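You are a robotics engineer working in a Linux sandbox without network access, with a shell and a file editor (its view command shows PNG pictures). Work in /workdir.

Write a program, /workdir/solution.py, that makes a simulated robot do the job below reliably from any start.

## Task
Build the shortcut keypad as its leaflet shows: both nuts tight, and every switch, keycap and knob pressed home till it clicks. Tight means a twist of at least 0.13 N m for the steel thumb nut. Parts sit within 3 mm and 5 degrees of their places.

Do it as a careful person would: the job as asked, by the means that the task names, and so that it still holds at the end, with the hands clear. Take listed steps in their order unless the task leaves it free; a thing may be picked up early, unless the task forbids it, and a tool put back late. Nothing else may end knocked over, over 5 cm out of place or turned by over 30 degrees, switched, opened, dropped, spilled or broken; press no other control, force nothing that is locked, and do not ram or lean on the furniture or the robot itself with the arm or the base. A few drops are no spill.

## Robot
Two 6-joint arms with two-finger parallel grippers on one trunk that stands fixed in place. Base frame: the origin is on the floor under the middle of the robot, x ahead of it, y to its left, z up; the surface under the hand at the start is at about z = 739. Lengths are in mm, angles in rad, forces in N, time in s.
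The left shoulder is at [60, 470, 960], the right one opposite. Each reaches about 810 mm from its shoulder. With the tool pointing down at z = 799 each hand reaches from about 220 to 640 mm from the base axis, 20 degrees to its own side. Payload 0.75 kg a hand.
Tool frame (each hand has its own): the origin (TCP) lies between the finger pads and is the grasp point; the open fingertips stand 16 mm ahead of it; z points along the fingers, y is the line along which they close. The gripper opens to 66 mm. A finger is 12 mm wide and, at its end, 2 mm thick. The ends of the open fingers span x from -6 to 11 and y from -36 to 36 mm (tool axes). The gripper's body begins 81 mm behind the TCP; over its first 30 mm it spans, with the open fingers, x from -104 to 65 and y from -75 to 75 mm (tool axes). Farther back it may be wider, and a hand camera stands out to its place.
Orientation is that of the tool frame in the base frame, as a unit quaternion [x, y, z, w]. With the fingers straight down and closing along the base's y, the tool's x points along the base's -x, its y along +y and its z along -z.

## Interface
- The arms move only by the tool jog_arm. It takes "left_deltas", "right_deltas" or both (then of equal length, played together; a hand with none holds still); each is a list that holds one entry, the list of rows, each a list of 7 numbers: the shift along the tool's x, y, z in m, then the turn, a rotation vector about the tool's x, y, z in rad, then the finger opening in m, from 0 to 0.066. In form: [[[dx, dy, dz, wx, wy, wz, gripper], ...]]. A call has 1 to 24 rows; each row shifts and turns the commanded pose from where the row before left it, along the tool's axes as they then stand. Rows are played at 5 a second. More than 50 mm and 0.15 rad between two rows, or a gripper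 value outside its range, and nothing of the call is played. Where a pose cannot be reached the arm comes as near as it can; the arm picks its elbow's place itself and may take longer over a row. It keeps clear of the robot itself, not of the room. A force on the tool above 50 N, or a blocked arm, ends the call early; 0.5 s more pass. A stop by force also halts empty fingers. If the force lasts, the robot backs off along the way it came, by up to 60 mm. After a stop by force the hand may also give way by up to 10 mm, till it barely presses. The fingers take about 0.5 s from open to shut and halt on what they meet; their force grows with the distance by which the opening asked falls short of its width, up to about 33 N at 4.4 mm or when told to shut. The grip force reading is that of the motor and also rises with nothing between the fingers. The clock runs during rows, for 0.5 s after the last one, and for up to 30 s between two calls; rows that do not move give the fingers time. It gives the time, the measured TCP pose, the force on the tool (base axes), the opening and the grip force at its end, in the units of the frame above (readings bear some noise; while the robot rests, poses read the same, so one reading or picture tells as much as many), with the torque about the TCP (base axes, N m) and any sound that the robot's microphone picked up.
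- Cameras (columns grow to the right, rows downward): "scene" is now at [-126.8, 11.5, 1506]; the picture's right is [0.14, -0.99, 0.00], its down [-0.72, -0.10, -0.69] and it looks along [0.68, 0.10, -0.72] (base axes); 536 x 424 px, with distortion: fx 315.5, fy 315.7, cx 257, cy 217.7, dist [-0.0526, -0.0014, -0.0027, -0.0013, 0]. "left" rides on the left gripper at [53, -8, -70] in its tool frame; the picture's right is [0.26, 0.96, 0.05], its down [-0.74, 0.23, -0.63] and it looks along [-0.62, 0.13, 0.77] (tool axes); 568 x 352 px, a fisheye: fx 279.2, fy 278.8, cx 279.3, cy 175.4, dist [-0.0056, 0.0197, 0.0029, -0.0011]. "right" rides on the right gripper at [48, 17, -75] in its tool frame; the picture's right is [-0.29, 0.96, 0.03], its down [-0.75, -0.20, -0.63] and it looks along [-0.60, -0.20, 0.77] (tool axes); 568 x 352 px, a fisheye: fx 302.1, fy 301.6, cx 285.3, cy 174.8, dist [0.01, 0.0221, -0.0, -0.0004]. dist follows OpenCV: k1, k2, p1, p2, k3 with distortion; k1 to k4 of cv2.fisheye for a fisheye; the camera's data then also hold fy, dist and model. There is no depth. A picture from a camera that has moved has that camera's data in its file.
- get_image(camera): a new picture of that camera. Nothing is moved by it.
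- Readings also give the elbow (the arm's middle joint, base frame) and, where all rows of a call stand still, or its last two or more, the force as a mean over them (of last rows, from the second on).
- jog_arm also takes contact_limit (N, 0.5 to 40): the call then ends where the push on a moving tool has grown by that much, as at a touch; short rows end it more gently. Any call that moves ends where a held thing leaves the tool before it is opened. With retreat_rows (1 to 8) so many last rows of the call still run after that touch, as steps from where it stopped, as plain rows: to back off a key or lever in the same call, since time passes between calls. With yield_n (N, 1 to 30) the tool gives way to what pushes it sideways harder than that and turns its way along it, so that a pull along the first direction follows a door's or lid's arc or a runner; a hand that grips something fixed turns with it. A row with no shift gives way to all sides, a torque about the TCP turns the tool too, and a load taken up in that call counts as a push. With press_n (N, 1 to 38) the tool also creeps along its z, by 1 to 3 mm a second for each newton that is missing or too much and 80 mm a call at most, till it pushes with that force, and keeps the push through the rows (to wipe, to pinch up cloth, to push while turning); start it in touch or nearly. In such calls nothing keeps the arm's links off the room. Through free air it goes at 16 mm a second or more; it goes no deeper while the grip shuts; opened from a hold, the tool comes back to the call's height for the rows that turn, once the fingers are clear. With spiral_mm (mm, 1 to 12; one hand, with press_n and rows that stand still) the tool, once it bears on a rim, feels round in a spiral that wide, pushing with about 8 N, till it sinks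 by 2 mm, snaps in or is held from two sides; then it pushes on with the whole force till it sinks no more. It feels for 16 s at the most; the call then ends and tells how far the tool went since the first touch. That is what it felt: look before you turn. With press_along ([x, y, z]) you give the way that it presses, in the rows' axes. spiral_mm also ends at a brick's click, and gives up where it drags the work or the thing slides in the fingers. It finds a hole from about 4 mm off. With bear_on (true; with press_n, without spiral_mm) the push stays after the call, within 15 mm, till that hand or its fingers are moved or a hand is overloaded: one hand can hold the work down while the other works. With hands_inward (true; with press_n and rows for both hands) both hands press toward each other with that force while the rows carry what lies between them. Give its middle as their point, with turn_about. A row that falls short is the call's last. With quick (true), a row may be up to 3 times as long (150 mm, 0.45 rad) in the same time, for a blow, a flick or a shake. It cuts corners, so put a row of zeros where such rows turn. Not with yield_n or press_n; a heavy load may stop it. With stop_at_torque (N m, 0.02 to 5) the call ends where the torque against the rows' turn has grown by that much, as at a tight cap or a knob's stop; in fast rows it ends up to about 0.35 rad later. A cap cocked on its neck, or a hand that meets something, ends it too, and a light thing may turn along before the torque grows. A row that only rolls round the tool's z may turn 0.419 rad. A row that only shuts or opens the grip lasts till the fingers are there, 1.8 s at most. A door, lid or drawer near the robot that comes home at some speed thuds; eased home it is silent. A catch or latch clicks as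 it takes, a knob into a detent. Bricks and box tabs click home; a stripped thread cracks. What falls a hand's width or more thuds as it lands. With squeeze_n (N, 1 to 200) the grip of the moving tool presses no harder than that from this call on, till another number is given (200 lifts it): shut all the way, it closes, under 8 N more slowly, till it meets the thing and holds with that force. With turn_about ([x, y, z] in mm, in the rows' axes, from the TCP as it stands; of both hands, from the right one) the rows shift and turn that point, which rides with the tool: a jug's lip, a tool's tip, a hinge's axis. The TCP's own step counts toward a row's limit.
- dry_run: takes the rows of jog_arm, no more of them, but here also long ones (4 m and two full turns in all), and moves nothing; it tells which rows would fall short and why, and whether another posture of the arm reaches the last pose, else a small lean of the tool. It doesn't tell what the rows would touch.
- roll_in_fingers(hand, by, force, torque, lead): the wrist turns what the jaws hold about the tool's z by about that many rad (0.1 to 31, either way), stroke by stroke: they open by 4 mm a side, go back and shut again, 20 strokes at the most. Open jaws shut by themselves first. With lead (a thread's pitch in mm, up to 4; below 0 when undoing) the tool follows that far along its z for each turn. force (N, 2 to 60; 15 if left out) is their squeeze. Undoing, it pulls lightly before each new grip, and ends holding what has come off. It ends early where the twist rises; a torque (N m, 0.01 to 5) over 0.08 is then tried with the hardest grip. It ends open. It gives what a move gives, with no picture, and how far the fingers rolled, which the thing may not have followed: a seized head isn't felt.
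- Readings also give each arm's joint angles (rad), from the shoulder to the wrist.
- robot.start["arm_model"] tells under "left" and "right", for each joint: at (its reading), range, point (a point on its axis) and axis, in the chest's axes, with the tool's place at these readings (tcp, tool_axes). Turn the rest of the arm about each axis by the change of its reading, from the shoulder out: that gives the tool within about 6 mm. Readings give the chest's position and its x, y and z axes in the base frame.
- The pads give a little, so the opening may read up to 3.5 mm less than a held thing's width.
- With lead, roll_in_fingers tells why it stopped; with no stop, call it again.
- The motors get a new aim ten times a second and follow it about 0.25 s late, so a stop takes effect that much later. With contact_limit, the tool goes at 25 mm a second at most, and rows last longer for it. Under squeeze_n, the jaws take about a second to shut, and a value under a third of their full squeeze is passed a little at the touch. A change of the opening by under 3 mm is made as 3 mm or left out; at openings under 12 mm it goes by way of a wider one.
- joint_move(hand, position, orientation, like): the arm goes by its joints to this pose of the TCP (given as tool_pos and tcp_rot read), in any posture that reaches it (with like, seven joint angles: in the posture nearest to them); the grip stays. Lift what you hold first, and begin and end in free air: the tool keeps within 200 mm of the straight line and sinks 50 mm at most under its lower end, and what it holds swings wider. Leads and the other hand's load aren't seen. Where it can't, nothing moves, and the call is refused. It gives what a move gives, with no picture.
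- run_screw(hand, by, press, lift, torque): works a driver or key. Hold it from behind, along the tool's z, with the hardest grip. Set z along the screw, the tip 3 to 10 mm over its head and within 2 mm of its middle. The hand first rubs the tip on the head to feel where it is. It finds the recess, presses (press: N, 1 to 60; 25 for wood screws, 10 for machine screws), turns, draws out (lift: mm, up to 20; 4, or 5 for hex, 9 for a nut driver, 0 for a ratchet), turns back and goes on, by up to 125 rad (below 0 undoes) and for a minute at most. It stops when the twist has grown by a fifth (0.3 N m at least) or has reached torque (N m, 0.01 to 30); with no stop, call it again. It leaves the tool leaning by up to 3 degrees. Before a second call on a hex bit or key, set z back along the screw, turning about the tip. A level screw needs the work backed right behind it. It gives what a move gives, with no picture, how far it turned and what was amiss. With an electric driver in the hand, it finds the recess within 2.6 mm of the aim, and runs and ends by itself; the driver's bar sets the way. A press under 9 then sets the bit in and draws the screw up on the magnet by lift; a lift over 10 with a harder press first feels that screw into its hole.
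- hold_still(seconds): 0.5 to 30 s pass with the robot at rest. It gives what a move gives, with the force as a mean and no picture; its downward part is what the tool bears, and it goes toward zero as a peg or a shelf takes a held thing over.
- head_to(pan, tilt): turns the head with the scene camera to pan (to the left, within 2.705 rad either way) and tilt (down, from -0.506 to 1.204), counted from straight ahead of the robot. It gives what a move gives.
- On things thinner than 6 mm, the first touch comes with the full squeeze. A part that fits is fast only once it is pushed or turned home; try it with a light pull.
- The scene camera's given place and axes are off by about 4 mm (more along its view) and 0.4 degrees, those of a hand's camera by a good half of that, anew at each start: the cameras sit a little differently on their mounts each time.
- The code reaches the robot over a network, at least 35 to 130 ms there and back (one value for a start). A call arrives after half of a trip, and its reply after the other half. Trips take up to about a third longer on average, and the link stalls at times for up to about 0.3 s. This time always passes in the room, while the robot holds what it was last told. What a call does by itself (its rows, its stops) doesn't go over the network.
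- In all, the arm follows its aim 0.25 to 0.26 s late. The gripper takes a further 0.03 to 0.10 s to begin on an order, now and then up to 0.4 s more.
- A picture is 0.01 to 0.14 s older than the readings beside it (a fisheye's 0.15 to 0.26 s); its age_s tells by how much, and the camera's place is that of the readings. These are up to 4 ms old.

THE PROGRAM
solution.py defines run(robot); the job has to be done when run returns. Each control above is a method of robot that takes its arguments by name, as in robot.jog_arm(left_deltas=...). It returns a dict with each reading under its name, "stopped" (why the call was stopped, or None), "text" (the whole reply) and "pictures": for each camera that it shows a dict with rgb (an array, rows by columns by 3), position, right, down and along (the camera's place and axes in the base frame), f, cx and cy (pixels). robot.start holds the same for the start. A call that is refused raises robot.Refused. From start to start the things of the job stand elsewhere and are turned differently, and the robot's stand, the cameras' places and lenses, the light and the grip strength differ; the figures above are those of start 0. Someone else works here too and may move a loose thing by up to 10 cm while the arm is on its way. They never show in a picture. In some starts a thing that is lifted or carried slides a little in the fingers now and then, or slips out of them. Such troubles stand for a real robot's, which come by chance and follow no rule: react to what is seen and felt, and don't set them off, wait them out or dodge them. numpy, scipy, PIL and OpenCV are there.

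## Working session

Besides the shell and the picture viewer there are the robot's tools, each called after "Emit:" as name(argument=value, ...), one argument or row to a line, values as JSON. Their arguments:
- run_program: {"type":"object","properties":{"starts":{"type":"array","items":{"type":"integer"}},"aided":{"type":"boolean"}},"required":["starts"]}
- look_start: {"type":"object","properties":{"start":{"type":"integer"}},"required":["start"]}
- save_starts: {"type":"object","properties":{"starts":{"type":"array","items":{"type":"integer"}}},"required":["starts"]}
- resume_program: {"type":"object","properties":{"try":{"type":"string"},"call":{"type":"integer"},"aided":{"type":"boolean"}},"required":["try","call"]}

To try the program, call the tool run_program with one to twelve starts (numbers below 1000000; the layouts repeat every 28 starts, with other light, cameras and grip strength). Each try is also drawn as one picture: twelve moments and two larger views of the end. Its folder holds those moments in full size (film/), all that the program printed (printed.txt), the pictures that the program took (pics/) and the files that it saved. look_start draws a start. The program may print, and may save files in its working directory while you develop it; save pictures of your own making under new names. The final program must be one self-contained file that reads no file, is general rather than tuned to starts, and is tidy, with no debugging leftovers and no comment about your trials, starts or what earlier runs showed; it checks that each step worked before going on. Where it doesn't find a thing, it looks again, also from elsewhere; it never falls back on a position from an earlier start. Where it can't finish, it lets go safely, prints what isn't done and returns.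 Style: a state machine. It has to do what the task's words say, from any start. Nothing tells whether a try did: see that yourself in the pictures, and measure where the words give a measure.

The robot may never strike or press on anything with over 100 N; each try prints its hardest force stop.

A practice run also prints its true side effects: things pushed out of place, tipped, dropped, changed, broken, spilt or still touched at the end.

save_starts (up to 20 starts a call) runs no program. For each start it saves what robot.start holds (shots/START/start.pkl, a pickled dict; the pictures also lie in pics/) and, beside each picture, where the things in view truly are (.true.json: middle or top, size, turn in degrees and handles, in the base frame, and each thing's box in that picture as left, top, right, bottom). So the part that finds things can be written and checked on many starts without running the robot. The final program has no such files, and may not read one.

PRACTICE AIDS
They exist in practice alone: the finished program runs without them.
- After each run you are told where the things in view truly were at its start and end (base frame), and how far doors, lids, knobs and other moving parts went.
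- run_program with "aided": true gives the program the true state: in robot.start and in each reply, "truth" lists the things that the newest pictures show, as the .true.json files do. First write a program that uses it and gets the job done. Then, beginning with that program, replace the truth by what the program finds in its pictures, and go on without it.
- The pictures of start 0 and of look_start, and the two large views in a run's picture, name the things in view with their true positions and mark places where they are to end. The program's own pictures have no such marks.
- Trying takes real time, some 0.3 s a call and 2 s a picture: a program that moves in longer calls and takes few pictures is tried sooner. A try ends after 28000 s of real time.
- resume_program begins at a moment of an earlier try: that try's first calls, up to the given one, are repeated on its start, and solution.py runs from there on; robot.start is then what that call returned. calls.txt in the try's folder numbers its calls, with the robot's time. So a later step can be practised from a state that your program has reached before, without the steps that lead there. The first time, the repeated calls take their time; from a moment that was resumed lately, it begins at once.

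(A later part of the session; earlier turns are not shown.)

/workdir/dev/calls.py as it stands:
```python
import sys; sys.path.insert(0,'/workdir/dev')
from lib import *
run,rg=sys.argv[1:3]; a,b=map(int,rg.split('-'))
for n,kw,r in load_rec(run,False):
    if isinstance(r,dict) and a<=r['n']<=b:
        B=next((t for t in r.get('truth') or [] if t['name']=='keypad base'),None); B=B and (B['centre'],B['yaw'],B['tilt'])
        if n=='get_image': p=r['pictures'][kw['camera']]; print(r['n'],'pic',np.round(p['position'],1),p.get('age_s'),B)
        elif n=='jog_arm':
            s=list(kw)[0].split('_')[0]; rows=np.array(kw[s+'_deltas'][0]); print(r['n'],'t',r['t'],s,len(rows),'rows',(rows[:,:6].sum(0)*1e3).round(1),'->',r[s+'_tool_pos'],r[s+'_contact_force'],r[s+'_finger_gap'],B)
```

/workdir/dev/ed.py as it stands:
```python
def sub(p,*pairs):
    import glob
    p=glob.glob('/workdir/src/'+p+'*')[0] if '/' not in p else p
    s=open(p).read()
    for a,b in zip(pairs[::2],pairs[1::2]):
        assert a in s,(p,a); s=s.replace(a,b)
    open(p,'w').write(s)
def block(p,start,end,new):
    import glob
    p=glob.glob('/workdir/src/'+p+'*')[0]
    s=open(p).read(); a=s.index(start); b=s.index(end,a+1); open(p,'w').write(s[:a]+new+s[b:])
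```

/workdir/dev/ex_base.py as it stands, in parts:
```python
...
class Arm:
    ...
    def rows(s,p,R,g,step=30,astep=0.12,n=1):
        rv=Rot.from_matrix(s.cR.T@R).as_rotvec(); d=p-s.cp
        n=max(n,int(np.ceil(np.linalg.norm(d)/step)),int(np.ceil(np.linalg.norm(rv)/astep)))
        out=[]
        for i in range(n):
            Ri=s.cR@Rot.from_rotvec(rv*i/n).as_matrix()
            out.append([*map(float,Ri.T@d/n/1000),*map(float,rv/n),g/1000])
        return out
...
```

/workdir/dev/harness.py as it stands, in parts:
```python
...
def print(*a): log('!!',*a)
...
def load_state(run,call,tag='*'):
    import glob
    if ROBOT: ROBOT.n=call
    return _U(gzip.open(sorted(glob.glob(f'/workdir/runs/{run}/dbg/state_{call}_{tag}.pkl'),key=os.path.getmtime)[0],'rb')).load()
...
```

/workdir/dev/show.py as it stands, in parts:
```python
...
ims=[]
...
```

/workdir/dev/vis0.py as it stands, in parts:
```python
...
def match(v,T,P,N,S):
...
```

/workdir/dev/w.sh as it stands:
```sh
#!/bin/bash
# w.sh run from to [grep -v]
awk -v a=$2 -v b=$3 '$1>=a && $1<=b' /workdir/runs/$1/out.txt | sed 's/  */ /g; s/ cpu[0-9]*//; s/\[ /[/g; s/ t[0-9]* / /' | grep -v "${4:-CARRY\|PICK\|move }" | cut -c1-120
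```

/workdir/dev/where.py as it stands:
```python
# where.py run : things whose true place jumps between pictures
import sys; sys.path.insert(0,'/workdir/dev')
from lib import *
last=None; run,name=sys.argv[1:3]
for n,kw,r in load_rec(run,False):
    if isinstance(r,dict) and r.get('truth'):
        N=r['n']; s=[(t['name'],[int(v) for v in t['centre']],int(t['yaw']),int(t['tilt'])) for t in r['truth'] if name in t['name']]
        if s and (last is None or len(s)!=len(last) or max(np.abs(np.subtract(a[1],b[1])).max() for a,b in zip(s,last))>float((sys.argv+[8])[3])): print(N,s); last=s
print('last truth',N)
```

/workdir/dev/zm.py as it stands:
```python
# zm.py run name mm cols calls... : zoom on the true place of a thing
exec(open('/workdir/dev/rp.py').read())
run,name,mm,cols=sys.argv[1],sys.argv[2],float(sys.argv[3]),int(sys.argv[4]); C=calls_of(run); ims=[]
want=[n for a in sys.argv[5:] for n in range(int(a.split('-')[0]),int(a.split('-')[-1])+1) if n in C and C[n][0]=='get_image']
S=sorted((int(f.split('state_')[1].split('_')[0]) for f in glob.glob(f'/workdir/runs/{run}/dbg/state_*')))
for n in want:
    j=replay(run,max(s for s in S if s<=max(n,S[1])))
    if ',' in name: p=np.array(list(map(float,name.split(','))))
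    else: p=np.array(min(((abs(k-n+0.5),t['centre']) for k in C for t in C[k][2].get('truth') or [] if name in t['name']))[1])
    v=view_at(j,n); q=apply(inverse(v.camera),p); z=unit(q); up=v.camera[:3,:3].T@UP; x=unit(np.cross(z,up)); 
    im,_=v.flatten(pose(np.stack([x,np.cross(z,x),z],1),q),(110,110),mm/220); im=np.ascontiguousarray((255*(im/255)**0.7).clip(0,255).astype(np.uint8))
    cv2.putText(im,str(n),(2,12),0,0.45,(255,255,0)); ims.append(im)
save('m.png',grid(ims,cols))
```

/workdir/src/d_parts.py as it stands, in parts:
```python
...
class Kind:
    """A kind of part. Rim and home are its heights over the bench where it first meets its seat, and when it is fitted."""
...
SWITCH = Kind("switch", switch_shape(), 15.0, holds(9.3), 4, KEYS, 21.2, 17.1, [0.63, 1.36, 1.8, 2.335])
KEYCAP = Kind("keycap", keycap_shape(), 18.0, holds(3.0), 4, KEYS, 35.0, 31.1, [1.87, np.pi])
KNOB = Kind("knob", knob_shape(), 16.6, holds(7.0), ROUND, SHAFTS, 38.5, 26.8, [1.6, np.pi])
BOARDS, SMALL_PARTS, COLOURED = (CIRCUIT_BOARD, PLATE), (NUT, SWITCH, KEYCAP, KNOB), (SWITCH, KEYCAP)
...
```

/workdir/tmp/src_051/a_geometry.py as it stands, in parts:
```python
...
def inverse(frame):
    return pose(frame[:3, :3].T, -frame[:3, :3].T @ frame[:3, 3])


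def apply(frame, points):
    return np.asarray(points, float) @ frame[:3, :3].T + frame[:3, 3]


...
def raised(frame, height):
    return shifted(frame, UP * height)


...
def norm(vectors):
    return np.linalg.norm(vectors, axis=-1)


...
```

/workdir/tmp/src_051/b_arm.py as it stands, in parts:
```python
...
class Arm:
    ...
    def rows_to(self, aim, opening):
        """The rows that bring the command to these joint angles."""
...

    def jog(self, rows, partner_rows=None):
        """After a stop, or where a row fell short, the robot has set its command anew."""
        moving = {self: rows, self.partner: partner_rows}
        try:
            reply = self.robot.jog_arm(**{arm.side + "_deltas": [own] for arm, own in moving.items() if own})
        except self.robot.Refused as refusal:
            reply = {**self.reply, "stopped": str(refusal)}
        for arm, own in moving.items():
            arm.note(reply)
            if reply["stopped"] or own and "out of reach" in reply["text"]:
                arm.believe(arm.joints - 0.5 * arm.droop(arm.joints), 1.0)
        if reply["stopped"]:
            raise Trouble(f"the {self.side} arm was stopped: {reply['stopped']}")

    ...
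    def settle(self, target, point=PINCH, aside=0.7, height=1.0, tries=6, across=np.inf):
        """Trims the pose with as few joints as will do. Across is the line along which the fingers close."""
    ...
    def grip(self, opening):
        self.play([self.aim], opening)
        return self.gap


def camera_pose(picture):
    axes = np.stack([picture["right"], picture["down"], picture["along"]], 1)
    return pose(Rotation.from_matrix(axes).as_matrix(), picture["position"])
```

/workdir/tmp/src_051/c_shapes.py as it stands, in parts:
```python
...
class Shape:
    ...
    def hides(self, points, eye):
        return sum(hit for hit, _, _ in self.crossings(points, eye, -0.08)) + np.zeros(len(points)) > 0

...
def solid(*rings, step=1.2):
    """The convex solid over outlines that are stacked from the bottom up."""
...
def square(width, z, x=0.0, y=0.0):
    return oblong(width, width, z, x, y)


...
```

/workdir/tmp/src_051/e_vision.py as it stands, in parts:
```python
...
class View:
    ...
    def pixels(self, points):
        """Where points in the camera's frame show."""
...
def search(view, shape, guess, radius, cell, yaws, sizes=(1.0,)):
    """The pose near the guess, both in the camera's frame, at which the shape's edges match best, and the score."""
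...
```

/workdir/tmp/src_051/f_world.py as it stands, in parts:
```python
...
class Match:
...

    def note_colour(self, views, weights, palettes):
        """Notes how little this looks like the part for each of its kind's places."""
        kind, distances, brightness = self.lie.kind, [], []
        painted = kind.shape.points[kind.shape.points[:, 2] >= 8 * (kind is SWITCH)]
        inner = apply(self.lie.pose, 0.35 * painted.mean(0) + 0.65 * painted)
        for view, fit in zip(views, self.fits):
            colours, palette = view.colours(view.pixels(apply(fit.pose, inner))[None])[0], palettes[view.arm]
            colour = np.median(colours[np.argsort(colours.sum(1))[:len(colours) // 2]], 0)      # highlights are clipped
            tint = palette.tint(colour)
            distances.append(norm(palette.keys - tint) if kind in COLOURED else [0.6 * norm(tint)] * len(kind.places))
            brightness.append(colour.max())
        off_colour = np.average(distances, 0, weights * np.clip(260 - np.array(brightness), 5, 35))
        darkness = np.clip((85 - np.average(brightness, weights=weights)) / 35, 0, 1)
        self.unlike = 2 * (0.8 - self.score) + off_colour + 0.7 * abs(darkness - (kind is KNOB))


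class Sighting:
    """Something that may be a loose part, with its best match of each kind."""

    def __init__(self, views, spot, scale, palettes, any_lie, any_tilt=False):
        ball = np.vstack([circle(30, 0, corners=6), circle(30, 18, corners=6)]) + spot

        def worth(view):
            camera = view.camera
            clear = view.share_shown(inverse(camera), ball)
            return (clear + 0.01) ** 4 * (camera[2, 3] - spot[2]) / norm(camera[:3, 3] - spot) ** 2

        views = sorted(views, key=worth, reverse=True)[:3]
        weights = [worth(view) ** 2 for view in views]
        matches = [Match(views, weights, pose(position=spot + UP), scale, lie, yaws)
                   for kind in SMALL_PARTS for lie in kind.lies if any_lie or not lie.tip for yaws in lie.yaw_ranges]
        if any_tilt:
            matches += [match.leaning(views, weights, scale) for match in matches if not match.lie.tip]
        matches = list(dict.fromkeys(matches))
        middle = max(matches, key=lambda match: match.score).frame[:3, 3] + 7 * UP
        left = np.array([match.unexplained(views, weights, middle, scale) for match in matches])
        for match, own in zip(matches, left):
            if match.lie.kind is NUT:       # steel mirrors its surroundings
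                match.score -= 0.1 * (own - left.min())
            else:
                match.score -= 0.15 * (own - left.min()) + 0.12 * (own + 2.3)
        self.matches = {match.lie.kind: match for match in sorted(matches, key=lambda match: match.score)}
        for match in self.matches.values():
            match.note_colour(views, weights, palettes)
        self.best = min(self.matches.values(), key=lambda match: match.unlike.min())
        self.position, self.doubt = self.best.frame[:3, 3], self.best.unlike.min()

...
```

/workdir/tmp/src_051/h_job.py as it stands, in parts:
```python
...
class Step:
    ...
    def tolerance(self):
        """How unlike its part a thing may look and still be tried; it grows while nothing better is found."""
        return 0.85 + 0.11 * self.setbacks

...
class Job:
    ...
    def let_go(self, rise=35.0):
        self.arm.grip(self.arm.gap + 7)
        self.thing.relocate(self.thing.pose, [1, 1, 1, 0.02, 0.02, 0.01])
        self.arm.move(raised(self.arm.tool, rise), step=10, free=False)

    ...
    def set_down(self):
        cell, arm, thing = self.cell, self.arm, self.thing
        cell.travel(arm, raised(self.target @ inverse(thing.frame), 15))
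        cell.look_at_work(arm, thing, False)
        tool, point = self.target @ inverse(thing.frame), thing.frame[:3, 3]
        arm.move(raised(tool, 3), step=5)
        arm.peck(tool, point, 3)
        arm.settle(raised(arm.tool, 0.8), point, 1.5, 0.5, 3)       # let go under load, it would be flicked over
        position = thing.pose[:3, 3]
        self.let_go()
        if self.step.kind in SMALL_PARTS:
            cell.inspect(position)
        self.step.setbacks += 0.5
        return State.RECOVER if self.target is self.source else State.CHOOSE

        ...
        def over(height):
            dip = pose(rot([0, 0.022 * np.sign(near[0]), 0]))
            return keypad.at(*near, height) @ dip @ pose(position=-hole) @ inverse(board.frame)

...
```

View /workdir/tmp/m.png

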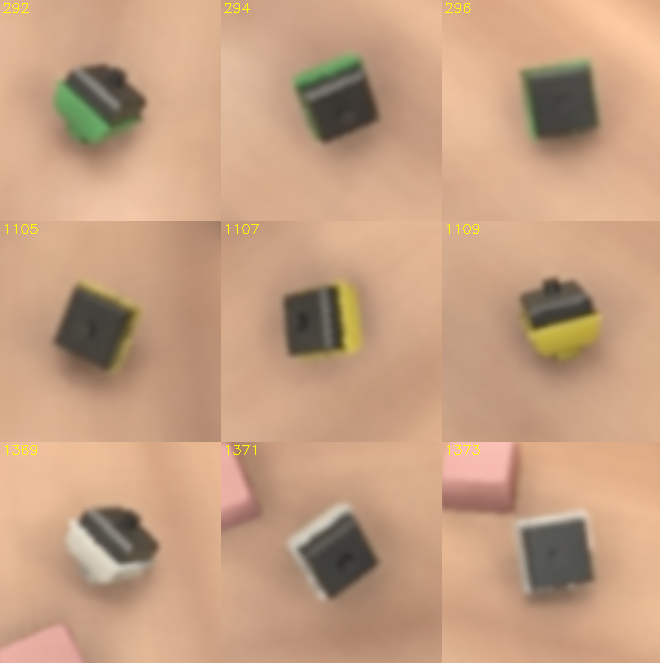

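```bash
cd /workdir && cat src/c_shapes.py; cat src/e_vision.py
```

```text
# ---------------------------------------------------------------- shapes

class Shape:
    """Points along a thing's edges, with the two faces that meet there, and the convex solids that can hide them."""

    def __init__(self, points, tangents, faces, solids=()):
        self.points, self.tangents, self.faces, self.solids = points, tangents, faces, list(solids)

    def moved(self, frame):
        turn, shift = frame[:3, :3].T, frame[:3, 3]
        return Shape(self.points @ turn + shift, self.tangents @ turn, self.faces @ turn,
                     [planes @ np.linalg.inv(frame) for planes in self.solids])

    def at(self, *position):
        return self.moved(pose(position=position))

    def crossings(self, points, eye, margin):
        """For each solid: whether the line from each point to the eye passes through it, and by which face and where it leaves."""
        for planes in self.solids:
            here = points @ planes[:, :3].T + planes[:, 3] - margin
            rise = planes[:, :3] @ eye + planes[:, 3] - margin - here
            crossing = -here / np.where(np.abs(rise) < 1e-9, 1e-9, rise)
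            exits = np.where(rise > -1e-9, crossing, 1)
            share = exits.min(1)
            yield np.where(rise <= -1e-9, crossing, 0).max(1, initial=0) < share, planes[exits.argmin(1), :3], share

    def hides(self, points, eye):
        return sum(hit for hit, _, _ in self.crossings(points, eye, -0.08)) + np.zeros(len(points)) > 0

    def facing(self, eye):
        return np.einsum("nfk,nk->nf", self.faces, unit(eye - self.points))

    def outline_from(self, eye, lowest):
        return self.part((self.facing(eye).prod(1) < 0) & (self.points[:, 2] > lowest))

    def behind(self, other):
        return Shape(self.points, self.tangents, self.faces, self.solids + other.solids)

    def part(self, kept):
        return Shape(self.points[kept], self.tangents[kept], self.faces[kept])

    def seen_from(self, eye):
        """The points and tangents of the outlines and creases that show from there."""
        facing = self.facing(eye)
        crease = np.einsum("nk,nk->n", self.faces[:, 0], self.faces[:, 1])
        shown = (facing.max(1) > 0) & ((facing.min(1) <= 0) | (crease > 0.999) | (crease < 0.75) & (facing.min(1) > 0.15))
        shown[shown] = ~self.hides(self.points[shown], eye)
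        return self.points[shown], self.tangents[shown]


def union(*shapes):
    return Shape(*(np.concatenate([getattr(shape, name) for shape in shapes]) for name in ("points", "tangents", "faces")),
                 [solid for shape in shapes for solid in shape.solids])


def edges(starts, ends, faces, step, solids=()):
    counts = np.maximum(1, np.round(norm(ends - starts) / step)).astype(int)
    edge = np.repeat(np.arange(len(counts)), counts)
    share = np.concatenate([(np.arange(count) + 0.5) / count for count in counts])[:, None]
    return Shape(starts[edge] + share * (ends - starts)[edge], unit(ends - starts)[edge], faces[edge], solids)


def solid(*rings, step=1.2):
    """The convex solid over outlines that are stacked from the bottom up."""
    rings = np.array(rings, float)
    onward = np.roll(rings, -1, 1)
    sides = unit(np.cross(onward[1:] - rings[1:] + onward[:-1] - rings[:-1], rings[1:] - rings[:-1]))
    lid = np.broadcast_to(UP, sides[:1].shape)
    stack = np.concatenate([-lid, sides, lid])
    faces = np.concatenate([np.stack([stack[:-1], stack[1:]], 2), np.stack([np.roll(sides, 1, 1), sides], 2)])
    planes = np.concatenate([sides, -(sides * rings[:-1]).sum(2, keepdims=True)], 2).reshape(-1, 4)
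    planes = np.vstack([planes, [0, 0, -1, rings[0, 0, 2]], [0, 0, 1, -rings[-1, 0, 2]]])
    return edges(np.concatenate([rings, rings[:-1]]).reshape(-1, 3), np.concatenate([onward, rings[1:]]).reshape(-1, 3),
                 faces.reshape(-1, 2, 3), step, [planes])


def mark(ring, step=1.2):
    """The rim of a hole or of a print on a top face."""
    return edges(ring, np.roll(ring, -1, 0), np.broadcast_to(UP, (len(ring), 2, 3)), step)


def oblong(length, width, z, x=0.0, y=0.0):
    return np.array([[1, -1, 0], [1, 1, 0], [-1, 1, 0], [-1, -1, 0]]) * [length / 2, width / 2, 0] + [x, y, z]


def square(width, z, x=0.0, y=0.0):
    return oblong(width, width, z, x, y)


def circle(diameter, z, x=0.0, y=0.0, corners=12):
    angles = np.arange(corners) * 2 * np.pi / corners
    return np.stack([np.cos(angles), np.sin(angles), 0 * angles], 1) * diameter / 2 / np.cos(np.pi / corners) + [x, y, z]


def cylinder(diameter, bottom, top, x=0.0, y=0.0, corners=12, step=2.5):
    return solid(circle(diameter, bottom, x, y, corners), circle(diameter, top, x, y, corners), step=step)


# ---------------------------------------------------------------- vision

class View:
    """A picture, with the pose of its camera and the pixels that the hand leaves clear."""

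    def __init__(self, picture, arm=None):
        self.lens, self.arm = picture, arm
        self.image = cv2.GaussianBlur(picture["rgb"].astype(np.float32), (0, 0), 0.7)
        self.clear = np.ones(self.image.shape[:2], np.uint8)
        if arm:
            self.joints = arm.joints
            self.clear = cv2.circle(0 * self.clear, (round(picture["cx"]), round(picture["cy"])),
                                    round(1.08 * picture["f"]), 1, -1)

    @property
    def camera(self):
        return self.arm.true_forward(self.joints)[0] @ self.arm.mount if self.arm else camera_pose(self.lens)

    def pixels(self, points):
        """Where points in the camera's frame show."""
        lens, k = self.lens, self.lens["dist"]
        x, y, z = np.moveaxis(points, -1, 0)
        if lens["model"] == "fisheye":
            radius = np.hypot(x, y) + 1e-12
            angle = np.minimum(np.arctan2(radius, z), 1.7)
            gain = angle * np.polyval([*k[3::-1], 1], angle ** 2) / radius
            u, v = x * gain, y * gain
        else:
            x, y = x / z, y / z
            r2 = x * x + y * y
            gain = np.polyval([k[4], k[1], k[0], 1], r2)
            u = x * gain + 2 * k[2] * x * y + k[3] * (r2 + 2 * x * x)
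            v = y * gain + 2 * k[3] * x * y + k[2] * (r2 + 2 * y * y)
        return np.stack([lens["f"] * u + lens["cx"], lens["fy"] * v + lens["cy"]], -1)

    def colours(self, pixels):
        return cv2.remap(self.image, pixels.astype(np.float32), None, cv2.INTER_LINEAR)

    def shows(self, pixels):
        return cv2.remap(self.clear, pixels.astype(np.float32), None, cv2.INTER_NEAREST)

    def share_shown(self, frame, points):
        return self.shows(self.pixels(apply(frame, points))[None]).mean()

    def cover(self, points, margin=2):
        """Marks what lies behind the convex hull of points in the camera's frame as hidden."""
        hull = cv2.convexHull(self.pixels(points).round().astype(np.int32))
        cv2.fillConvexPoly(self.clear, hull, 0)
        cv2.polylines(self.clear, [hull], True, 0, 2 * margin - 1)

    def flatten(self, plane, half, cell):
        """The picture, and what of it is clear, laid on the xy plane of a pose in the camera's frame."""
        y, x = np.mgrid[-half[1]:half[1] + 1, -half[0]:half[0] + 1] * cell
        pixels = self.pixels(apply(plane, np.stack([x, y, 0 * x], -1)))
        return self.colours(pixels), self.shows(pixels)


def gradient_products(image):
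    dx, dy = cv2.Sobel(image, -1, 1, 0) / 8, cv2.Sobel(image, -1, 0, 1) / 8
    return (np.einsum("ijk,ijk->ij", a, b) for a, b in ((dx, dx), (dy, dy), (dx, dy)))


def edge_directions(image, clear, faint=5.0):
    """At each pixel the doubled angle of the colour gradient, as a vector that is 1 long on a plain edge."""
    xx, yy, xy = gradient_products(image)
    weight = cv2.erode(clear, np.ones((3, 3))) / (xx + yy + faint ** 2)
    return cv2.GaussianBlur(np.dstack([xx - yy, 2 * xy]) * weight[..., None], (0, 0), 0.8)


def edge_template(shape, eye, height, cell):
    """A shape's visible edges as they fall on the level plane at that height: their cells and doubled angles."""
    points, tangents = shape.seen_from(eye)
    flat, onward = ((eye + (p - eye) * (height - eye[2]) / (p[:, 2:] - eye[2]))[:, :2] for p in (points, points + tangents))
    angle = 2 * heading((onward - flat).T)
    return np.round(flat / cell).astype(int), -np.stack([np.cos(angle), np.sin(angle)], 1)


def search(view, shape, guess, radius, cell, yaws, sizes=(1.0,)):
    """The pose near the guess, both in the camera's frame, at which the shape's edges match best, and the score."""
    eye, height = inverse(guess)[:3, 3], np.median(shape.points[:, 2])
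    changes = [level((eye[2] - height) * (1 - 1 / size) * unit(eye) / unit(eye)[2], yaw) for size in sizes for yaw in yaws]
    templates = [edge_template(shape.moved(change), eye, height, cell) for change in changes]
    half = np.max([np.abs(cells).max(0, initial=1) for cells, _ in templates], 0)
    steps = (np.divide(radius, cell) + 1).astype(int)
    directions = edge_directions(*view.flatten(guess @ pose(position=UP * height), half + steps, cell))
    best = (-1.0, guess)
    for change, (cells, angles) in zip(changes, templates):
        template = np.zeros((*(2 * half[::-1] + 1), 2), np.float32)
        np.add.at(template, tuple((cells + half).T[::-1]), angles / len(cells))
        _, score, _, place = cv2.minMaxLoc(cv2.matchTemplate(directions, template, cv2.TM_CCORR))
        if score > best[0]:
            best = (score, guess @ shifted(change, np.r_[np.subtract(place, steps) * cell, 0]))
    return best


def nearest_edges(view, pixels, along, reach):
    """For each pixel the best edge across its line: the shift to it, how plain it is, and whether all is in view."""
    across = along[:, ::-1] * [1, -1]
    shifts = np.arange(-reach - 1, reach + 1.01, 0.5)
    line = pixels[:, None] + shifts[:, None] * across[:, None]
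    profile = sum(view.colours(line + side * along[:, None]) for side in (-1, 0, 1)) / 3
    slope, shifts = norm(profile[:, 2:] - profile[:, :-2]), shifts[2:-2]
    before, here, after = slope[:, :-2], slope[:, 1:-1], slope[:, 2:]
    merit = ((here >= before) & (here > after)) * np.sqrt(here) * np.exp(-0.6 * (shifts / reach) ** 2)
    best = (np.arange(len(pixels)), merit.argmax(1))
    fraction = 0.25 * (before - after)[best] / np.minimum((before - 2 * here + after)[best], -1e-6)
    plain = (merit[best] > 0) * here[best] ** 2 / (here[best] ** 2 + 6.0 ** 2)
    return across, shifts[best[1]] + fraction * (plain > 0), plain, view.shows(line).min(1) > 0


class Fit:
    """A shape's pose in the camera's frame, drawn onto the picture's edges against a prior."""

    STEPS = np.array([0.01, 0.01, 0.01, 1e-4, 1e-4, 1e-4])

    def __init__(self, view, shape, start, prior, covariance, reaches=(5, 3, 2, 2)):
        stiffness = np.linalg.inv(covariance)
        self.change, self.covariance = pose_vector(inverse(prior) @ start), covariance
        self.pose, self.support, self.in_view = start, 0.0, 0.0
        for reach in reaches:
            points, tangents = shape.seen_from(inverse(self.pose)[:3, 3])
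            pixels = view.pixels(apply(self.pose, points))
            along = unit(view.pixels(apply(self.pose, points + 0.2 * tangents)) - pixels)
            across, shifts, plain, shown = nearest_edges(view, pixels, along, reach)
            self.in_view = shown.mean()
            if shown.sum() < 10:
                self.support = 0.0
                return
            worth = plain * shown * min(1.0, 40 / shown.sum()) / 0.5 ** 2

            def misses(step):
                moved = view.pixels(apply(prior @ small_pose(self.change + step), points))
                return ((moved - pixels) * across).sum(1) - shifts

            for _ in range(3):
                miss, jacobian = derivative(misses, self.STEPS)
                weighted = jacobian.T * worth / (1 + (miss / (0.3 * reach)) ** 2) ** 2
                self.covariance = np.linalg.inv(weighted @ jacobian + stiffness)
                self.change = self.change - self.covariance @ (weighted @ miss + stiffness @ self.change)
            self.pose = prior @ small_pose(self.change)
        self.points, self.hits = points[shown], (plain * np.exp(-0.5 * (misses(0) / 0.7) ** 2))[shown]
        self.support = self.hits.mean()


def unexplained(view, shape, frame, spot):
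    """The share of the contrast round a spot that a shape's shaded faces leave unexplained, all in the camera's frame."""
    window, cell, half = pose(rot(swing_between(UP, unit(spot))), spot), 0.55, 30
    image, clear = view.flatten(window, (half, half), cell)
    y, x = np.mgrid[-half:half + 1, -half:half + 1] * cell
    beyond = apply(inverse(frame), 1.5 * apply(window, np.dstack([x, y, 0 * x]))).reshape(-1, 3)
    hits, normals, shares = map(np.array, zip(*shape.crossings(beyond, inverse(frame)[:3, 3], 0.0)))
    foremost = hits & (hits * shares == (hits * shares).max(0))
    shading = np.dstack([hits, normals, np.abs(normals).max(-1) > 0.999]) * foremost[..., None]
    shading = cv2.GaussianBlur(np.hstack(shading).reshape(*x.shape, -1), (0, 0), norm(spot) / view.lens["f"] / cell)
    covered = shading[..., ::5].sum(-1)
    ground = np.dstack([1 + 0 * x, x / half, y / half, cv2.GaussianBlur(covered, (0, 0), 5)]) * (1 - covered[..., None])
    used = (clear > 0) & (np.hypot(x, y) < half * cell)
    if used.sum() < 500:
        return 1.0
    terms, colours = np.dstack([shading, ground])[used], np.sqrt(image[used])
    weights = np.linalg.solve(terms.T @ terms + 1e-3 * np.eye(terms.shape[1]), terms.T @ colours)
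    return ((colours - terms @ weights).var(0).sum() + 0.01) / (colours.var(0).sum() + 0.01)


def follow(views, shape, frame, scale, radius, yaws, doubt, noise=1.3, sizes=(1.0,)):
    """Finds a shape in the first picture and refines its pose in the others. Gives the pose and each picture's fit."""
    covariance, fits = np.diag(np.square(doubt)), []
    for view in views:
        expected = resized(inverse(view.camera) @ frame, 1 / scale)
        cell = max(0.6, norm(expected[:3, 3]) / view.lens["f"], norm(shape.points).max() / 120)
        start = search(view, shape, expected, radius, cell, yaws, sizes)[1]
        fit = Fit(view, shape, start, expected if fits else start, covariance, (3, 2, 2))
        if fit.support > 0.3 or not fits:
            frame, covariance = view.camera @ resized(fit.pose, scale), fit.covariance + np.diag([noise ** 2] * 3 + [0] * 3)
        radius, yaws, sizes = 4 * noise, [0], [1]
        fits.append(fit)
    return frame, fits


def triangulated(frame, views, fits, point, scale):
    """The pose, shifted to where the lines of sight to a point of the shape cross. Its apparent size counts for little."""
    firmness, pull = 1e-9 * np.eye(3), 1e-9 * apply(frame, point * scale)
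    for view, fit in zip(views, fits):
        camera = view.camera
        sight = camera[:3, :3] @ apply(fit.pose, point) * scale
        weight = (fit.support ** 2 / norm(sight) * 100) ** 2 * (np.eye(3) - 0.99 * np.outer(unit(sight), unit(sight)))
        firmness, pull = firmness + weight, pull + weight @ (camera[:3, 3] + sight)
    return placed(frame[:3, :3], point * scale, np.linalg.solve(firmness, pull))
```

```bash
cd /workdir && cat > tmp/e.py <<'E'
exec(open('dev/ed.py').read())
block('f_world','    def note_colour(self','class Sighting','''    def note_colour(self, views, weights, palettes):
        """Notes how little this looks like the part for each of its kind's places. A colour that doesn't show may be any."""
        kind = self.lie.kind
        distances, brightness, worth = [[0.5] * len(kind.places)], [0 if kind is KNOB else 150], [0.02 * sum(weights)]
        painted = kind.shape.points[kind.shape.points[:, 2] >= 8 * (kind is SWITCH)]
        inner = 0.35 * painted.mean(0) + 0.65 * painted
        for view, fit, weight in zip(views, self.fits, weights):
            frame, palette = fit.pose @ self.lie.pose, palettes[view.arm]
            shown = ~(SWITCH_FOOT.hides(inner, inverse(frame)[:3, 3]) & (kind is SWITCH))
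            if shown.sum() > 3:
                colours = view.colours(view.pixels(apply(frame, inner[shown]))[None])[0]
                colour = np.median(colours[np.argsort(colours.sum(1))[:len(colours) // 2]], 0)      # highlights are clipped
                tint = palette.tint(colour)
                distances.append(norm(palette.keys - tint) if kind in COLOURED else [0.6 * norm(tint)] * len(kind.places))
                brightness.append(colour.max())
                worth.append(weight * shown.mean())
        off_colour = np.average(distances, 0, worth * np.clip(260 - np.array(brightness), 5, 35))
        darkness = np.clip((85 - np.average(brightness, weights=worth)) / 35, 0, 1)
        self.unlike = 2 * (0.8 - self.score) + off_colour + 0.7 * abs(darkness - (kind is KNOB))


''')
sub('f_world','''        for match in self.matches.values():
            match.note_colour''','''        for match in self.matches.values():
            match.score -= 2 * max(0.0, 0.5 - match.score) * closely        # from near by a real part fits better than that
            match.note_colour''','any_lie, any_tilt=False','any_lie, closely=False','if any_tilt:','if closely:')
sub('d_parts','''KEYCAP = Kind(''','''SWITCH_FOOT = solid(square(14, 2), square(16, 8))       # it is black, and can hide the colour
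KEYCAP = Kind(''')
sub('h_job','return 0.85 + 0.11 * self.setbacks','return min(0.85 + 0.11 * self.setbacks, 1.5)',
'''        arm.settle(raised(arm.tool, 0.8), point, 1.5, 0.5, 3)       # let go under load, it would be flicked over
''','',
'''        self.arm.grip(self.arm.gap + 7)
        self.thing.relocate''','''        self.arm.release()
        self.thing.relocate''')
sub('b_arm','''    def jog(self, rows, partner_rows=None):''','''    def jog(self, rows, partner_rows=None, squeeze=200):''',
'''if own})
''','''if own}, squeeze_n=squeeze)
''','''        return self.gap

''','''        return self.gap

    def release(self):
        """Eases the grip before it opens, or the pads would flick a light thing over."""
        opening = self.gap + 7
        self.jog(self.rows_to(self.aim, self.opening) * 2, squeeze=1)
        self.jog(self.rows_to(self.aim, opening), squeeze=1)

''')
E
python3 tmp/e.py; python3 dev/insp.py 052_start53 3 296 407 624 758; python3 dev/insp.py 051_start53 3 1109 1373 1083 907 998 797; dev/w.sh 051_start55 1140 1270 | cut -c1-140
```

```text
knob 0.39 tip1.6 [384.3 299.7  -3.1] col1 0.88 => switch 0.75 tip2.3 [384.2 299.1  -0.7] col4 0.33 tilt 0 ('green ke', -3.0, 134) 296 2.1s
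knob 0.38 tip1.6 [383.9 299.6  -1.6] col1 0.96 => switch 0.76 tip2.3 [383.8 299.1  -0. ] col4 0.34 tilt 0 ('green ke', -3.0, 134) 407 2.1s
switch 0.37 tip2.3 [ 773.6 -379.5   -2.5] col7 1.00 => thumb nut 0.09 tip1.6 [ 784.5 -370.6   -3.2] col1 1.44 tilt 0 [] 624 2.0s
switch 0.76 tip1.8 [ 347.7 -392.7   -1.2] col7 0.29 => switch 0.75 tip1.8 [ 347.7 -392.7   -1.2] col7 0.29 tilt 0 ('white ke', -1.0, 101) 758 2.1s
switch 0.71 tip0.0 [642.9 306.    1.7] col1 0.61 => switch 0.68 tip0.0 [642.9 306.    1.7] col1 0.66 tilt 0 [] 797 2.1s
switch 0.68 tip0.0 [334.4 304.9  -0.5] col1 0.78 => switch 0.68 tip0.0 [334.4 304.9  -0.5] col1 0.76 tilt 0 ('orange k', 0.0, 0) 907 2.2s
switch 0.70 tip0.0 [560.8 422.8   1. ] col3 0.73 => switch 0.70 tip0.0 [560.7 422.8   1. ] col3 0.72 tilt 0 [] 998 2.0s
switch 0.72 tip1.4 [413.4 188.8  -0.2] col3 0.53 => switch 0.74 tip1.4 [413.4 188.8  -0.3] col3 0.51 tilt 0 [] 1083 1.9s
switch 0.44 tip0.0 [359.1 279.2  -1.1] col7 1.46 => switch 0.74 tip2.3 [360.5 281.6  -0.2] col3 0.31 tilt 0 [] 1109 1.9s
knob 0.33 tip1.6 [357.9  29.5  -4.4] col1 1.06 => switch 0.73 tip2.3 [357.4  29.4  -0.5] col7 0.23 tilt 0 ('white ke', -3.0, 134) 1373 1.9s
1143 gap 16.0
1145 at [-55.6 200.9 24.9 4.6 1.8 -149. ] | green key 443 -228 z25 yaw30 tilt0
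1148 at [0.6 -1.1 61.8 -0.1 -0. 0.1] | green key 391 -25 z58 yaw179 tilt3
1150 at [0.6 -0.6 42.2 -0. -0.1 0.3] | green key 391 -26 z40 yaw179 tilt3
1150 SEAT keycap 4
1152 at [-3.1 0.5 34.4 0.3 0.9 0. ] | green key 395 -26 z33 yaw179 tilt3
1154 at [0. 0.1 32.4 0.5 -0.1 -0.2] | green key 392 -27 z31 yaw179 tilt3
1154 PRESS keycap 4
1155 press 8 [-0.1 0.1 32.3 0.6 0. -0.2] [-4.1, -6.0, 11.1]
1156 press 14 [-0.2 0.2 32.1 0.7 0. -0.1] [0.4, 1.3, 16.7]
1157 press 20 [-0.2 0.3 31.9 0.7 0. -0.2] [1.8, 1.1, 21.6]
1158 press 26 [-0.1 0.5 32.4 0.8 0.2 -0.1] [2.1, 1.6, 24.0]
1159 press 1.0 [-0.1 0.2 32.6 0.8 0.2 -0.1] [-1.6, -0.4, 9.9]
1161 CHECK keycap 4
1166 fit part s0.36 v1.00 m7.0 [8. -5. 9.2 0.5 0.6 -0.5]
1166 fit part s0.41 v1.00 m1.2 [3.2 -0.3 8.8 0.5 -0. 0.6]
1166 sits [0.2 0.8 32.6 0.4 -0. 0.6] | green key 392 -36 z24 yaw178 tilt46
1166 PUSH_HOME keycap 4
1175 press 8 [-0.9 0.2 32.6 0.4 0.3 90.5] [-2.1, -3.9, 10.8]
1176 press 14 [-0.9 0.2 32.6 0.4 0.3 90.5] [-5.9, -7.7, 16.6]
1177 press 20 [-0.9 0.2 32.6 0.4 0.3 90.5] [-7.0, -9.5, 21.3]
1178 press 26 [-0.9 0.2 32.6 0.4 0.3 90.5] [-3.3, -4.3, 24.4]
1179 press 30 [-0.9 0.2 32.6 0.4 0.3 90.5] [-7.4, -8.2, 27.0]
1180 press 34 [-0.9 0.2 32.6 0.4 0.3 90.5] [4.4, 7.0, 33.5]
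1181 press 38 [-0.9 0.2 32.6 0.4 0.3 90.5] [-9.2, -10.8, 33.2]
1182 press 42 [-0.9 0.2 32.6 0.4 0.3 90.5] [-4.8, -5.9, 34.9]
1183 press 1.0 [-0.9 0.2 32.6 0.4 0.3 90.5] [-6.3, -7.6, 4.5]
1184 !! keycap 4: it did not click
1184 RECOVER keycap 4
1190 CHECK keycap 4
1194 fit part s0.46 v1.00 m2.3 [1.2 2.7 -12.7 0.8 -0.2 0.1]
1194 fit part s0.25 v1.00 m2.6 [7.8 -2.5 20.8 -0.3 -1.1 0.1]
1194 sits [1. -1.1 28.3 0.9 -0.2 0.1] | green key 391 -36 z24 yaw179 tilt45
1194 !! keycap 4: it does not sit at its place
1194 RECOVER keycap 4
1206 inspect keycap 0.23 tip3.1 [398.6 -34.1 25.7] col4 1.38
1206 FIND keycap 4
1212 inspect switch 0.57 tip0.0 [398.5 -48. 16.4] col5 0.65
1212 SURVEY keycap 4
1263 parts 6 of 68 missing [] worst 1.19 scale 0.929
1263 FIND keycap 4
1270 inspect switch 0.58 tip0.0 [398.4 -48.2 16.7] col5 0.64
1270 SURVEY keycap 4
```

```bash
cd /workdir && python3 dev/where.py 051_start55 'green key s' | tail -4; python3 dev/where.py 051_start55 'green keycap' | tail -9; python3 dev/calls.py 051_start55 1151-1162 | cut -c1-120; python3 dev/show.py 051_start55 3 3 284,210,70,55 1150 1152 1154 plain; cp tmp/m.png tmp/m1.png; python3 dev/zm.py 051_start55 398,-30,778 70 6 1162-1172 1190-1194;  python3 -c "
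import cv2,numpy as np
a,b=cv2.imread('tmp/m1.png'),cv2.imread('tmp/m.png'); w=min(a.shape[1],b.shape[1])
cv2.imwrite('tmp/m.png',np.vstack([a[:,:w],b[:,:w]]))"
```

```text
865 [('green key switch', [394, -27, 798], -91, 3)]
868 [('green key switch', [395, -28, 781], -91, 2)]
872 [('green key switch', [393, -27, 770], -92, 2)]
last truth 1643
366 [('green keycap', [446, -229, 763], 30, 4)]
368 [('green keycap', [446, -227, 753], 30, 4)]
1144 [('green keycap', [443, -228, 773], 30, 0)]
1146 [('green keycap', [399, -55, 817], 158, 3)]
1147 [('green keycap', [391, -25, 806], 179, 3)]
1149 [('green keycap', [391, -26, 788], 179, 3)]
1153 [('green keycap', [392, -27, 779], 179, 3)]
1161 [('green keycap', [392, -36, 776], 178, 46)]
last truth 1643
1151 t 1779.6 right 9 rows [ 2.4  0.3 12.5 -9.5 10.   2.2] -> [395.8, -30.6, 796.8] [0.1, -0.7, 7.5] 16.3 ([407.0, -26.0
1152 pic [447.1 -45.1 865.1] 0.177 ([407.0, -26.0, 757.0], -91.0, 0)
1153 t 1782.4 right 9 rows [ -3.4   1.2  -0.2   1.6 -14.4   0.5] -> [392.5, -31.1, 794.8] [-6.1, -7.7, 5.3] 16.0 ([406.0
1154 pic [445.  -45.6 862.6] 0.165 ([406.0, -27.0, 757.0], -91.0, 0)
1155 t 1784.0 right 3 rows [ -1.4   4.1   8.9 -21.6 -10.8   2.6] -> [392.5, -31.3, 794.6] [-4.1, -6.0, 11.1] 16.0 ([406.
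1156 t 1785.2 right 3 rows [ -0.9   2.4   8.5 -13.9  -5.9   1.7] -> [392.6, -31.4, 794.5] [0.4, 1.3, 16.7] 16.0 ([406.0,
1157 t 1786.4 right 3 rows [ -0.9   2.4   8.4 -15.4  -8.1  -1.3] -> [392.6, -31.5, 794.3] [1.8, 1.1, 21.6] 16.0 ([406.0,
1158 t 1787.5 right 3 rows [ -1.1   2.6   8.5 -13.9  -8.6   2.5] -> [392.5, -31.7, 794.7] [2.1, 1.6, 24.0] 16.0 ([406.0,
1159 t 1788.9 right 4 rows [  3.8  -9.1 -35.3  54.8  36.8  -4.1] -> [392.5, -31.4, 794.9] [-1.6, -0.4, 9.9] 16.0 ([406.0
1160 t 1789.9 right 1 rows [0. 0. 0. 0. 0. 0.] -> [392.1, -33.7, 791.8] [1.9, 1.5, 1.1] 23.2 ([407.0, -27.0, 757.0], -91
1161 t 1791.6 right 6 rows [  0.6  -3.8 -62.7  38.8  27.1   1.8] -> [392.8, -33.6, 830.9] [-2.2, -3.4, -4.4] 23.2 ([407.
1162 t 1796.5 right 21 rows [  -8.     0.5   -9.1  107.9  -28.4 2791.6] -> [393.4, -24.6, 840.9] [10.2, 14.6, -1.5] 66.1
[1150, 1152, 1154]
```

View /workdir/tmp/m.png

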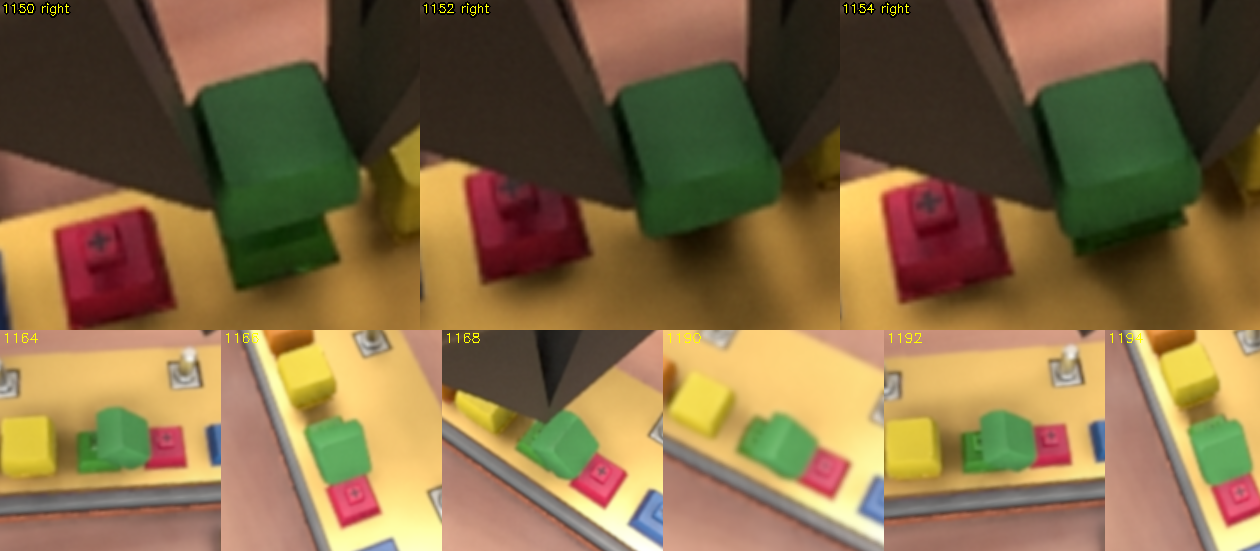

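```bash
cd /workdir && grep -n "^KEYS\|^SHAFTS\|^STUDS\|^PINCH\|^PLATE_TOP\|^ROLL\|^POSTS" src/*.py; cat > dev/kc.py <<'E'
# per-seat summary: direction of the fingers on the keypad, and how the click came
exec(open('/workdir/dev/rp.py').read())
import re
kind=sys.argv[1]; rows=[]
for pat in sys.argv[2:]:
  for d in sorted(glob.glob('/workdir/runs/'+pat)):
    run=d.split('/')[-1]; L=open(d+'/out.txt').read().split('\n'); ROBOT=None
    for i,l in enumerate(L):
        m=re.match(r'(\d+) t\d+ PRESS %s (\d)'%kind,l)
        if not m: continue
        n=int(m.group(1)); j=load_state(run,n,'PRESS'); T=inverse(j.keypad.pose)@j.arm.tool
        f=0 if j.arm.clicked else None; k=i+1
        while 'CHECK' not in L[k] and 'RECOVER' not in L[k]:
            if 'snap' in L[k] and f is None:
                mm=re.search(r'press (\d+)',L[k+1]); f=int(mm.group(1)) if mm else 99
            k+=1
        rows.append((abs(T[0,1])>0.7,int(m.group(2))>1,f,'%s:%s sc%.2f lean%.1f'%(run[1:3]+run[-3:],m.group(2),j.keypad.scale,np.arcsin(-T[2,0]))))
for along in (True,False):
    R=[r for r in rows if r[0]==along]; builtins.print('along' if along else 'across',len(R),{f:sum(r[2]==f for r in R) for f in sorted({r[2] for r in R},key=lambda f:f if f is not None else 999)},[r[3] for r in R if r[2] is None])
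E
python3 dev/kc.py keycap '048*' '051*'; python3 dev/kc.py switch '048*' '051*';  python3 dev/kc.py knob '048*' '051*'
```

```text
src/b_arm.py:47:ROLL = 2.5             # how far the last joint is turned either way
src/b_arm.py:49:PINCH = np.array([3.8, 0.0, 15.7])     # midway between the fingertips, in the tool's frame
src/d_parts.py:3:STUDS = np.array([[x, 12.0] for x in (-100, 100)])
src/d_parts.py:4:SHAFTS = np.array([[x, 16.0] for x in (-36, 36)])
src/d_parts.py:5:KEYS = np.array([[x, -16.0] for x in range(-72, 73, 24)])
src/d_parts.py:6:POSTS = np.array([[x, y] for x in (-12.0, 12.0, -84.0, 84.0) for y in (-25, 25)])
along 19 {0: 1, 8: 3, 14: 1, 20: 2, 26: 6, None: 6} ['48t42:5 sc0.98 lean0.3', '48t44:3 sc0.96 lean0.0', '48t48:2 sc0.95 lean-0.4', '48t48:6 sc0.95 lean0.1', '51t51:2 sc0.96 lean0.0', '51t55:4 sc0.93 lean0.1']
across 76 {0: 1, 1: 1, 8: 18, 14: 8, 20: 10, 26: 19, None: 19} ['48t42:1 sc0.98 lean-0.1', '48t44:6 sc0.96 lean0.0', '48t46:5 sc0.99 lean-0.5', '48t46:6 sc0.99 lean-0.3', '48t46:7 sc0.99 lean-0.1', '48t47:3 sc0.99 lean-0.4', '48t47:4 sc0.99 lean-0.2', '48t48:7 sc0.95 lean0.0', '51t50:2 sc0.98 lean0.1', '51t51:4 sc0.96 lean-0.5', '51t52:2 sc0.97 lean0.0', '51t52:3 sc0.97 lean0.1', '51t52:4 sc0.97 lean0.1', '51t52:7 sc0.97 lean0.0', '51t53:2 sc0.92 lean0.2', '51t53:4 sc0.92 lean0.3', '51t53:5 sc0.92 lean0.4', '51t55:3 sc0.93 lean-0.0', '51t55:7 sc0.93 lean0.2']
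along 24 {0: 2, 8: 5, 14: 5, 20: 1, 26: 3, None: 8} ['48t44:6 sc0.96 lean-0.5', '48t47:2 sc0.99 lean0.5', '48t47:3 sc0.99 lean0.1', '48t47:4 sc0.99 lean-0.1', '48t47:5 sc0.99 lean-0.3', '48t47:7 sc0.99 lean0.6', '51t52:2 sc0.97 lean-0.4', '51t52:4 sc0.97 lean-0.3']
across 82 {0: 1, 1: 2, 8: 7, 14: 12, 20: 11, 26: 16, None: 33} ['48t42:3 sc0.98 lean-0.1', '48t42:5 sc0.98 lean-0.5', '48t43:3 sc0.95 lean-0.1', '48t44:1 sc0.96 lean-0.2', '48t44:5 sc0.96 lean0.6', '48t46:1 sc0.99 lean0.0', '48t46:2 sc0.99 lean0.0', '48t46:3 sc0.99 lean0.1', '48t46:4 sc0.99 lean-0.2', '48t46:5 sc0.99 lean0.3', '48t46:6 sc0.99 lean-0.3', '48t48:2 sc0.95 lean0.3', '48t48:3 sc0.95 lean0.6', '48t48:4 sc0.95 lean-0.1', '48t48:5 sc0.95 lean0.3', '48t48:6 sc0.95 lean-0.3', '48t49:1 sc0.96 lean0.0', '48t49:2 sc0.96 lean0.0', '48t49:3 sc0.96 lean0.1', '48t49:4 sc0.96 lean0.2', '48t49:5 sc0.96 lean0.2', '51t50:1 sc0.98 lean0.1', '51t50:4 sc0.98 lean0.1', '51t50:5 sc0.98 lean-0.0', '51t50:6 sc0.98 lean0.3', '51t52:5 sc0.97 lean0.4', '51t52:6 sc0.97 lean-0.7', '51t52:7 sc0.97 lean-0.5', '51t53:1 sc0.93 lean0.5', '51t54:1 sc0.98 lean-0.4', '51t55:1 sc0.93 lean-0.0', '51t55:5 sc0.93 lean-0.6', '51t55:7 sc0.93 lean-0.5']Traceback (most recent call last):
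  File "/workdir/dev/kc.py", line 13, in <module>
    while 'CHECK' not in L[k] and 'RECOVER' not in L[k]:
                         ~^^^
IndexError: list index out of range
```

```bash
cd /workdir && dev/w.sh 051_start56 1300 1330 | cut -c1-140; python3 dev/show.py 051_start56 3 0.8 1307-1313 plain; cp tmp/m.png tmp/m1.png; python3 - <<'E'
import cv2,numpy as np,glob
a=cv2.imread('tmp/m1.png'); ims=[]
for s in (0,12,23):
    im=cv2.imread(glob.glob(f'shots/{s}/pics/*scene.png')[0])[90:290,130:430]; ims.append(cv2.resize(im,None,fx=1.5,fy=1.5,interpolation=cv2.INTER_CUBIC))
b=np.hstack(ims); w=min(a.shape[1],b.shape[1]); cv2.imwrite('tmp/m.png',np.vstack([a[:,:w],b[:,:w]]))
E
```

```text
1300 at [-0.2 -2.5 34.9 -0.5 -0. -0.2] | green key 411 -20 z31 yaw90 tilt0
1302 at [0.2 -0.3 32.3 0.2 -0.1 0.1] | green key 411 -20 z31 yaw90 tilt0
1302 PRESS keycap 6
1303 >> heard: snap
1303 press 8 [0.2 -0. 30.9 0.1 -0.1 0.2] [8.7, -10.8, 12.1]
1304 press 1.0 [0.2 0.1 30.9 0.1 -0.1 0.3] [5.3, -5.0, 5.7]
1306 CHECK keycap 6
1306 sits [-1.1 -0.8 28.6 -0.6 -0.6 -179.8] | green key 411 -20 z31 yaw90 tilt0
1306 FIND keycap 7
1313 inspect keycap 0.68 tip0.0 [710.9 -219.7 -0.1] col7 0.32
1313 !! keycap 7: no hand gets at it
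1313 RECOVER keycap 7
1320 FIND keycap 7
1327 inspect keycap 0.71 tip0.0 [711.9 -220.1 -0.6] col7 0.28
1327 !! keycap 7: no hand gets at it
1327 RECOVER keycap 7
[1309, 1311, 1313]
```

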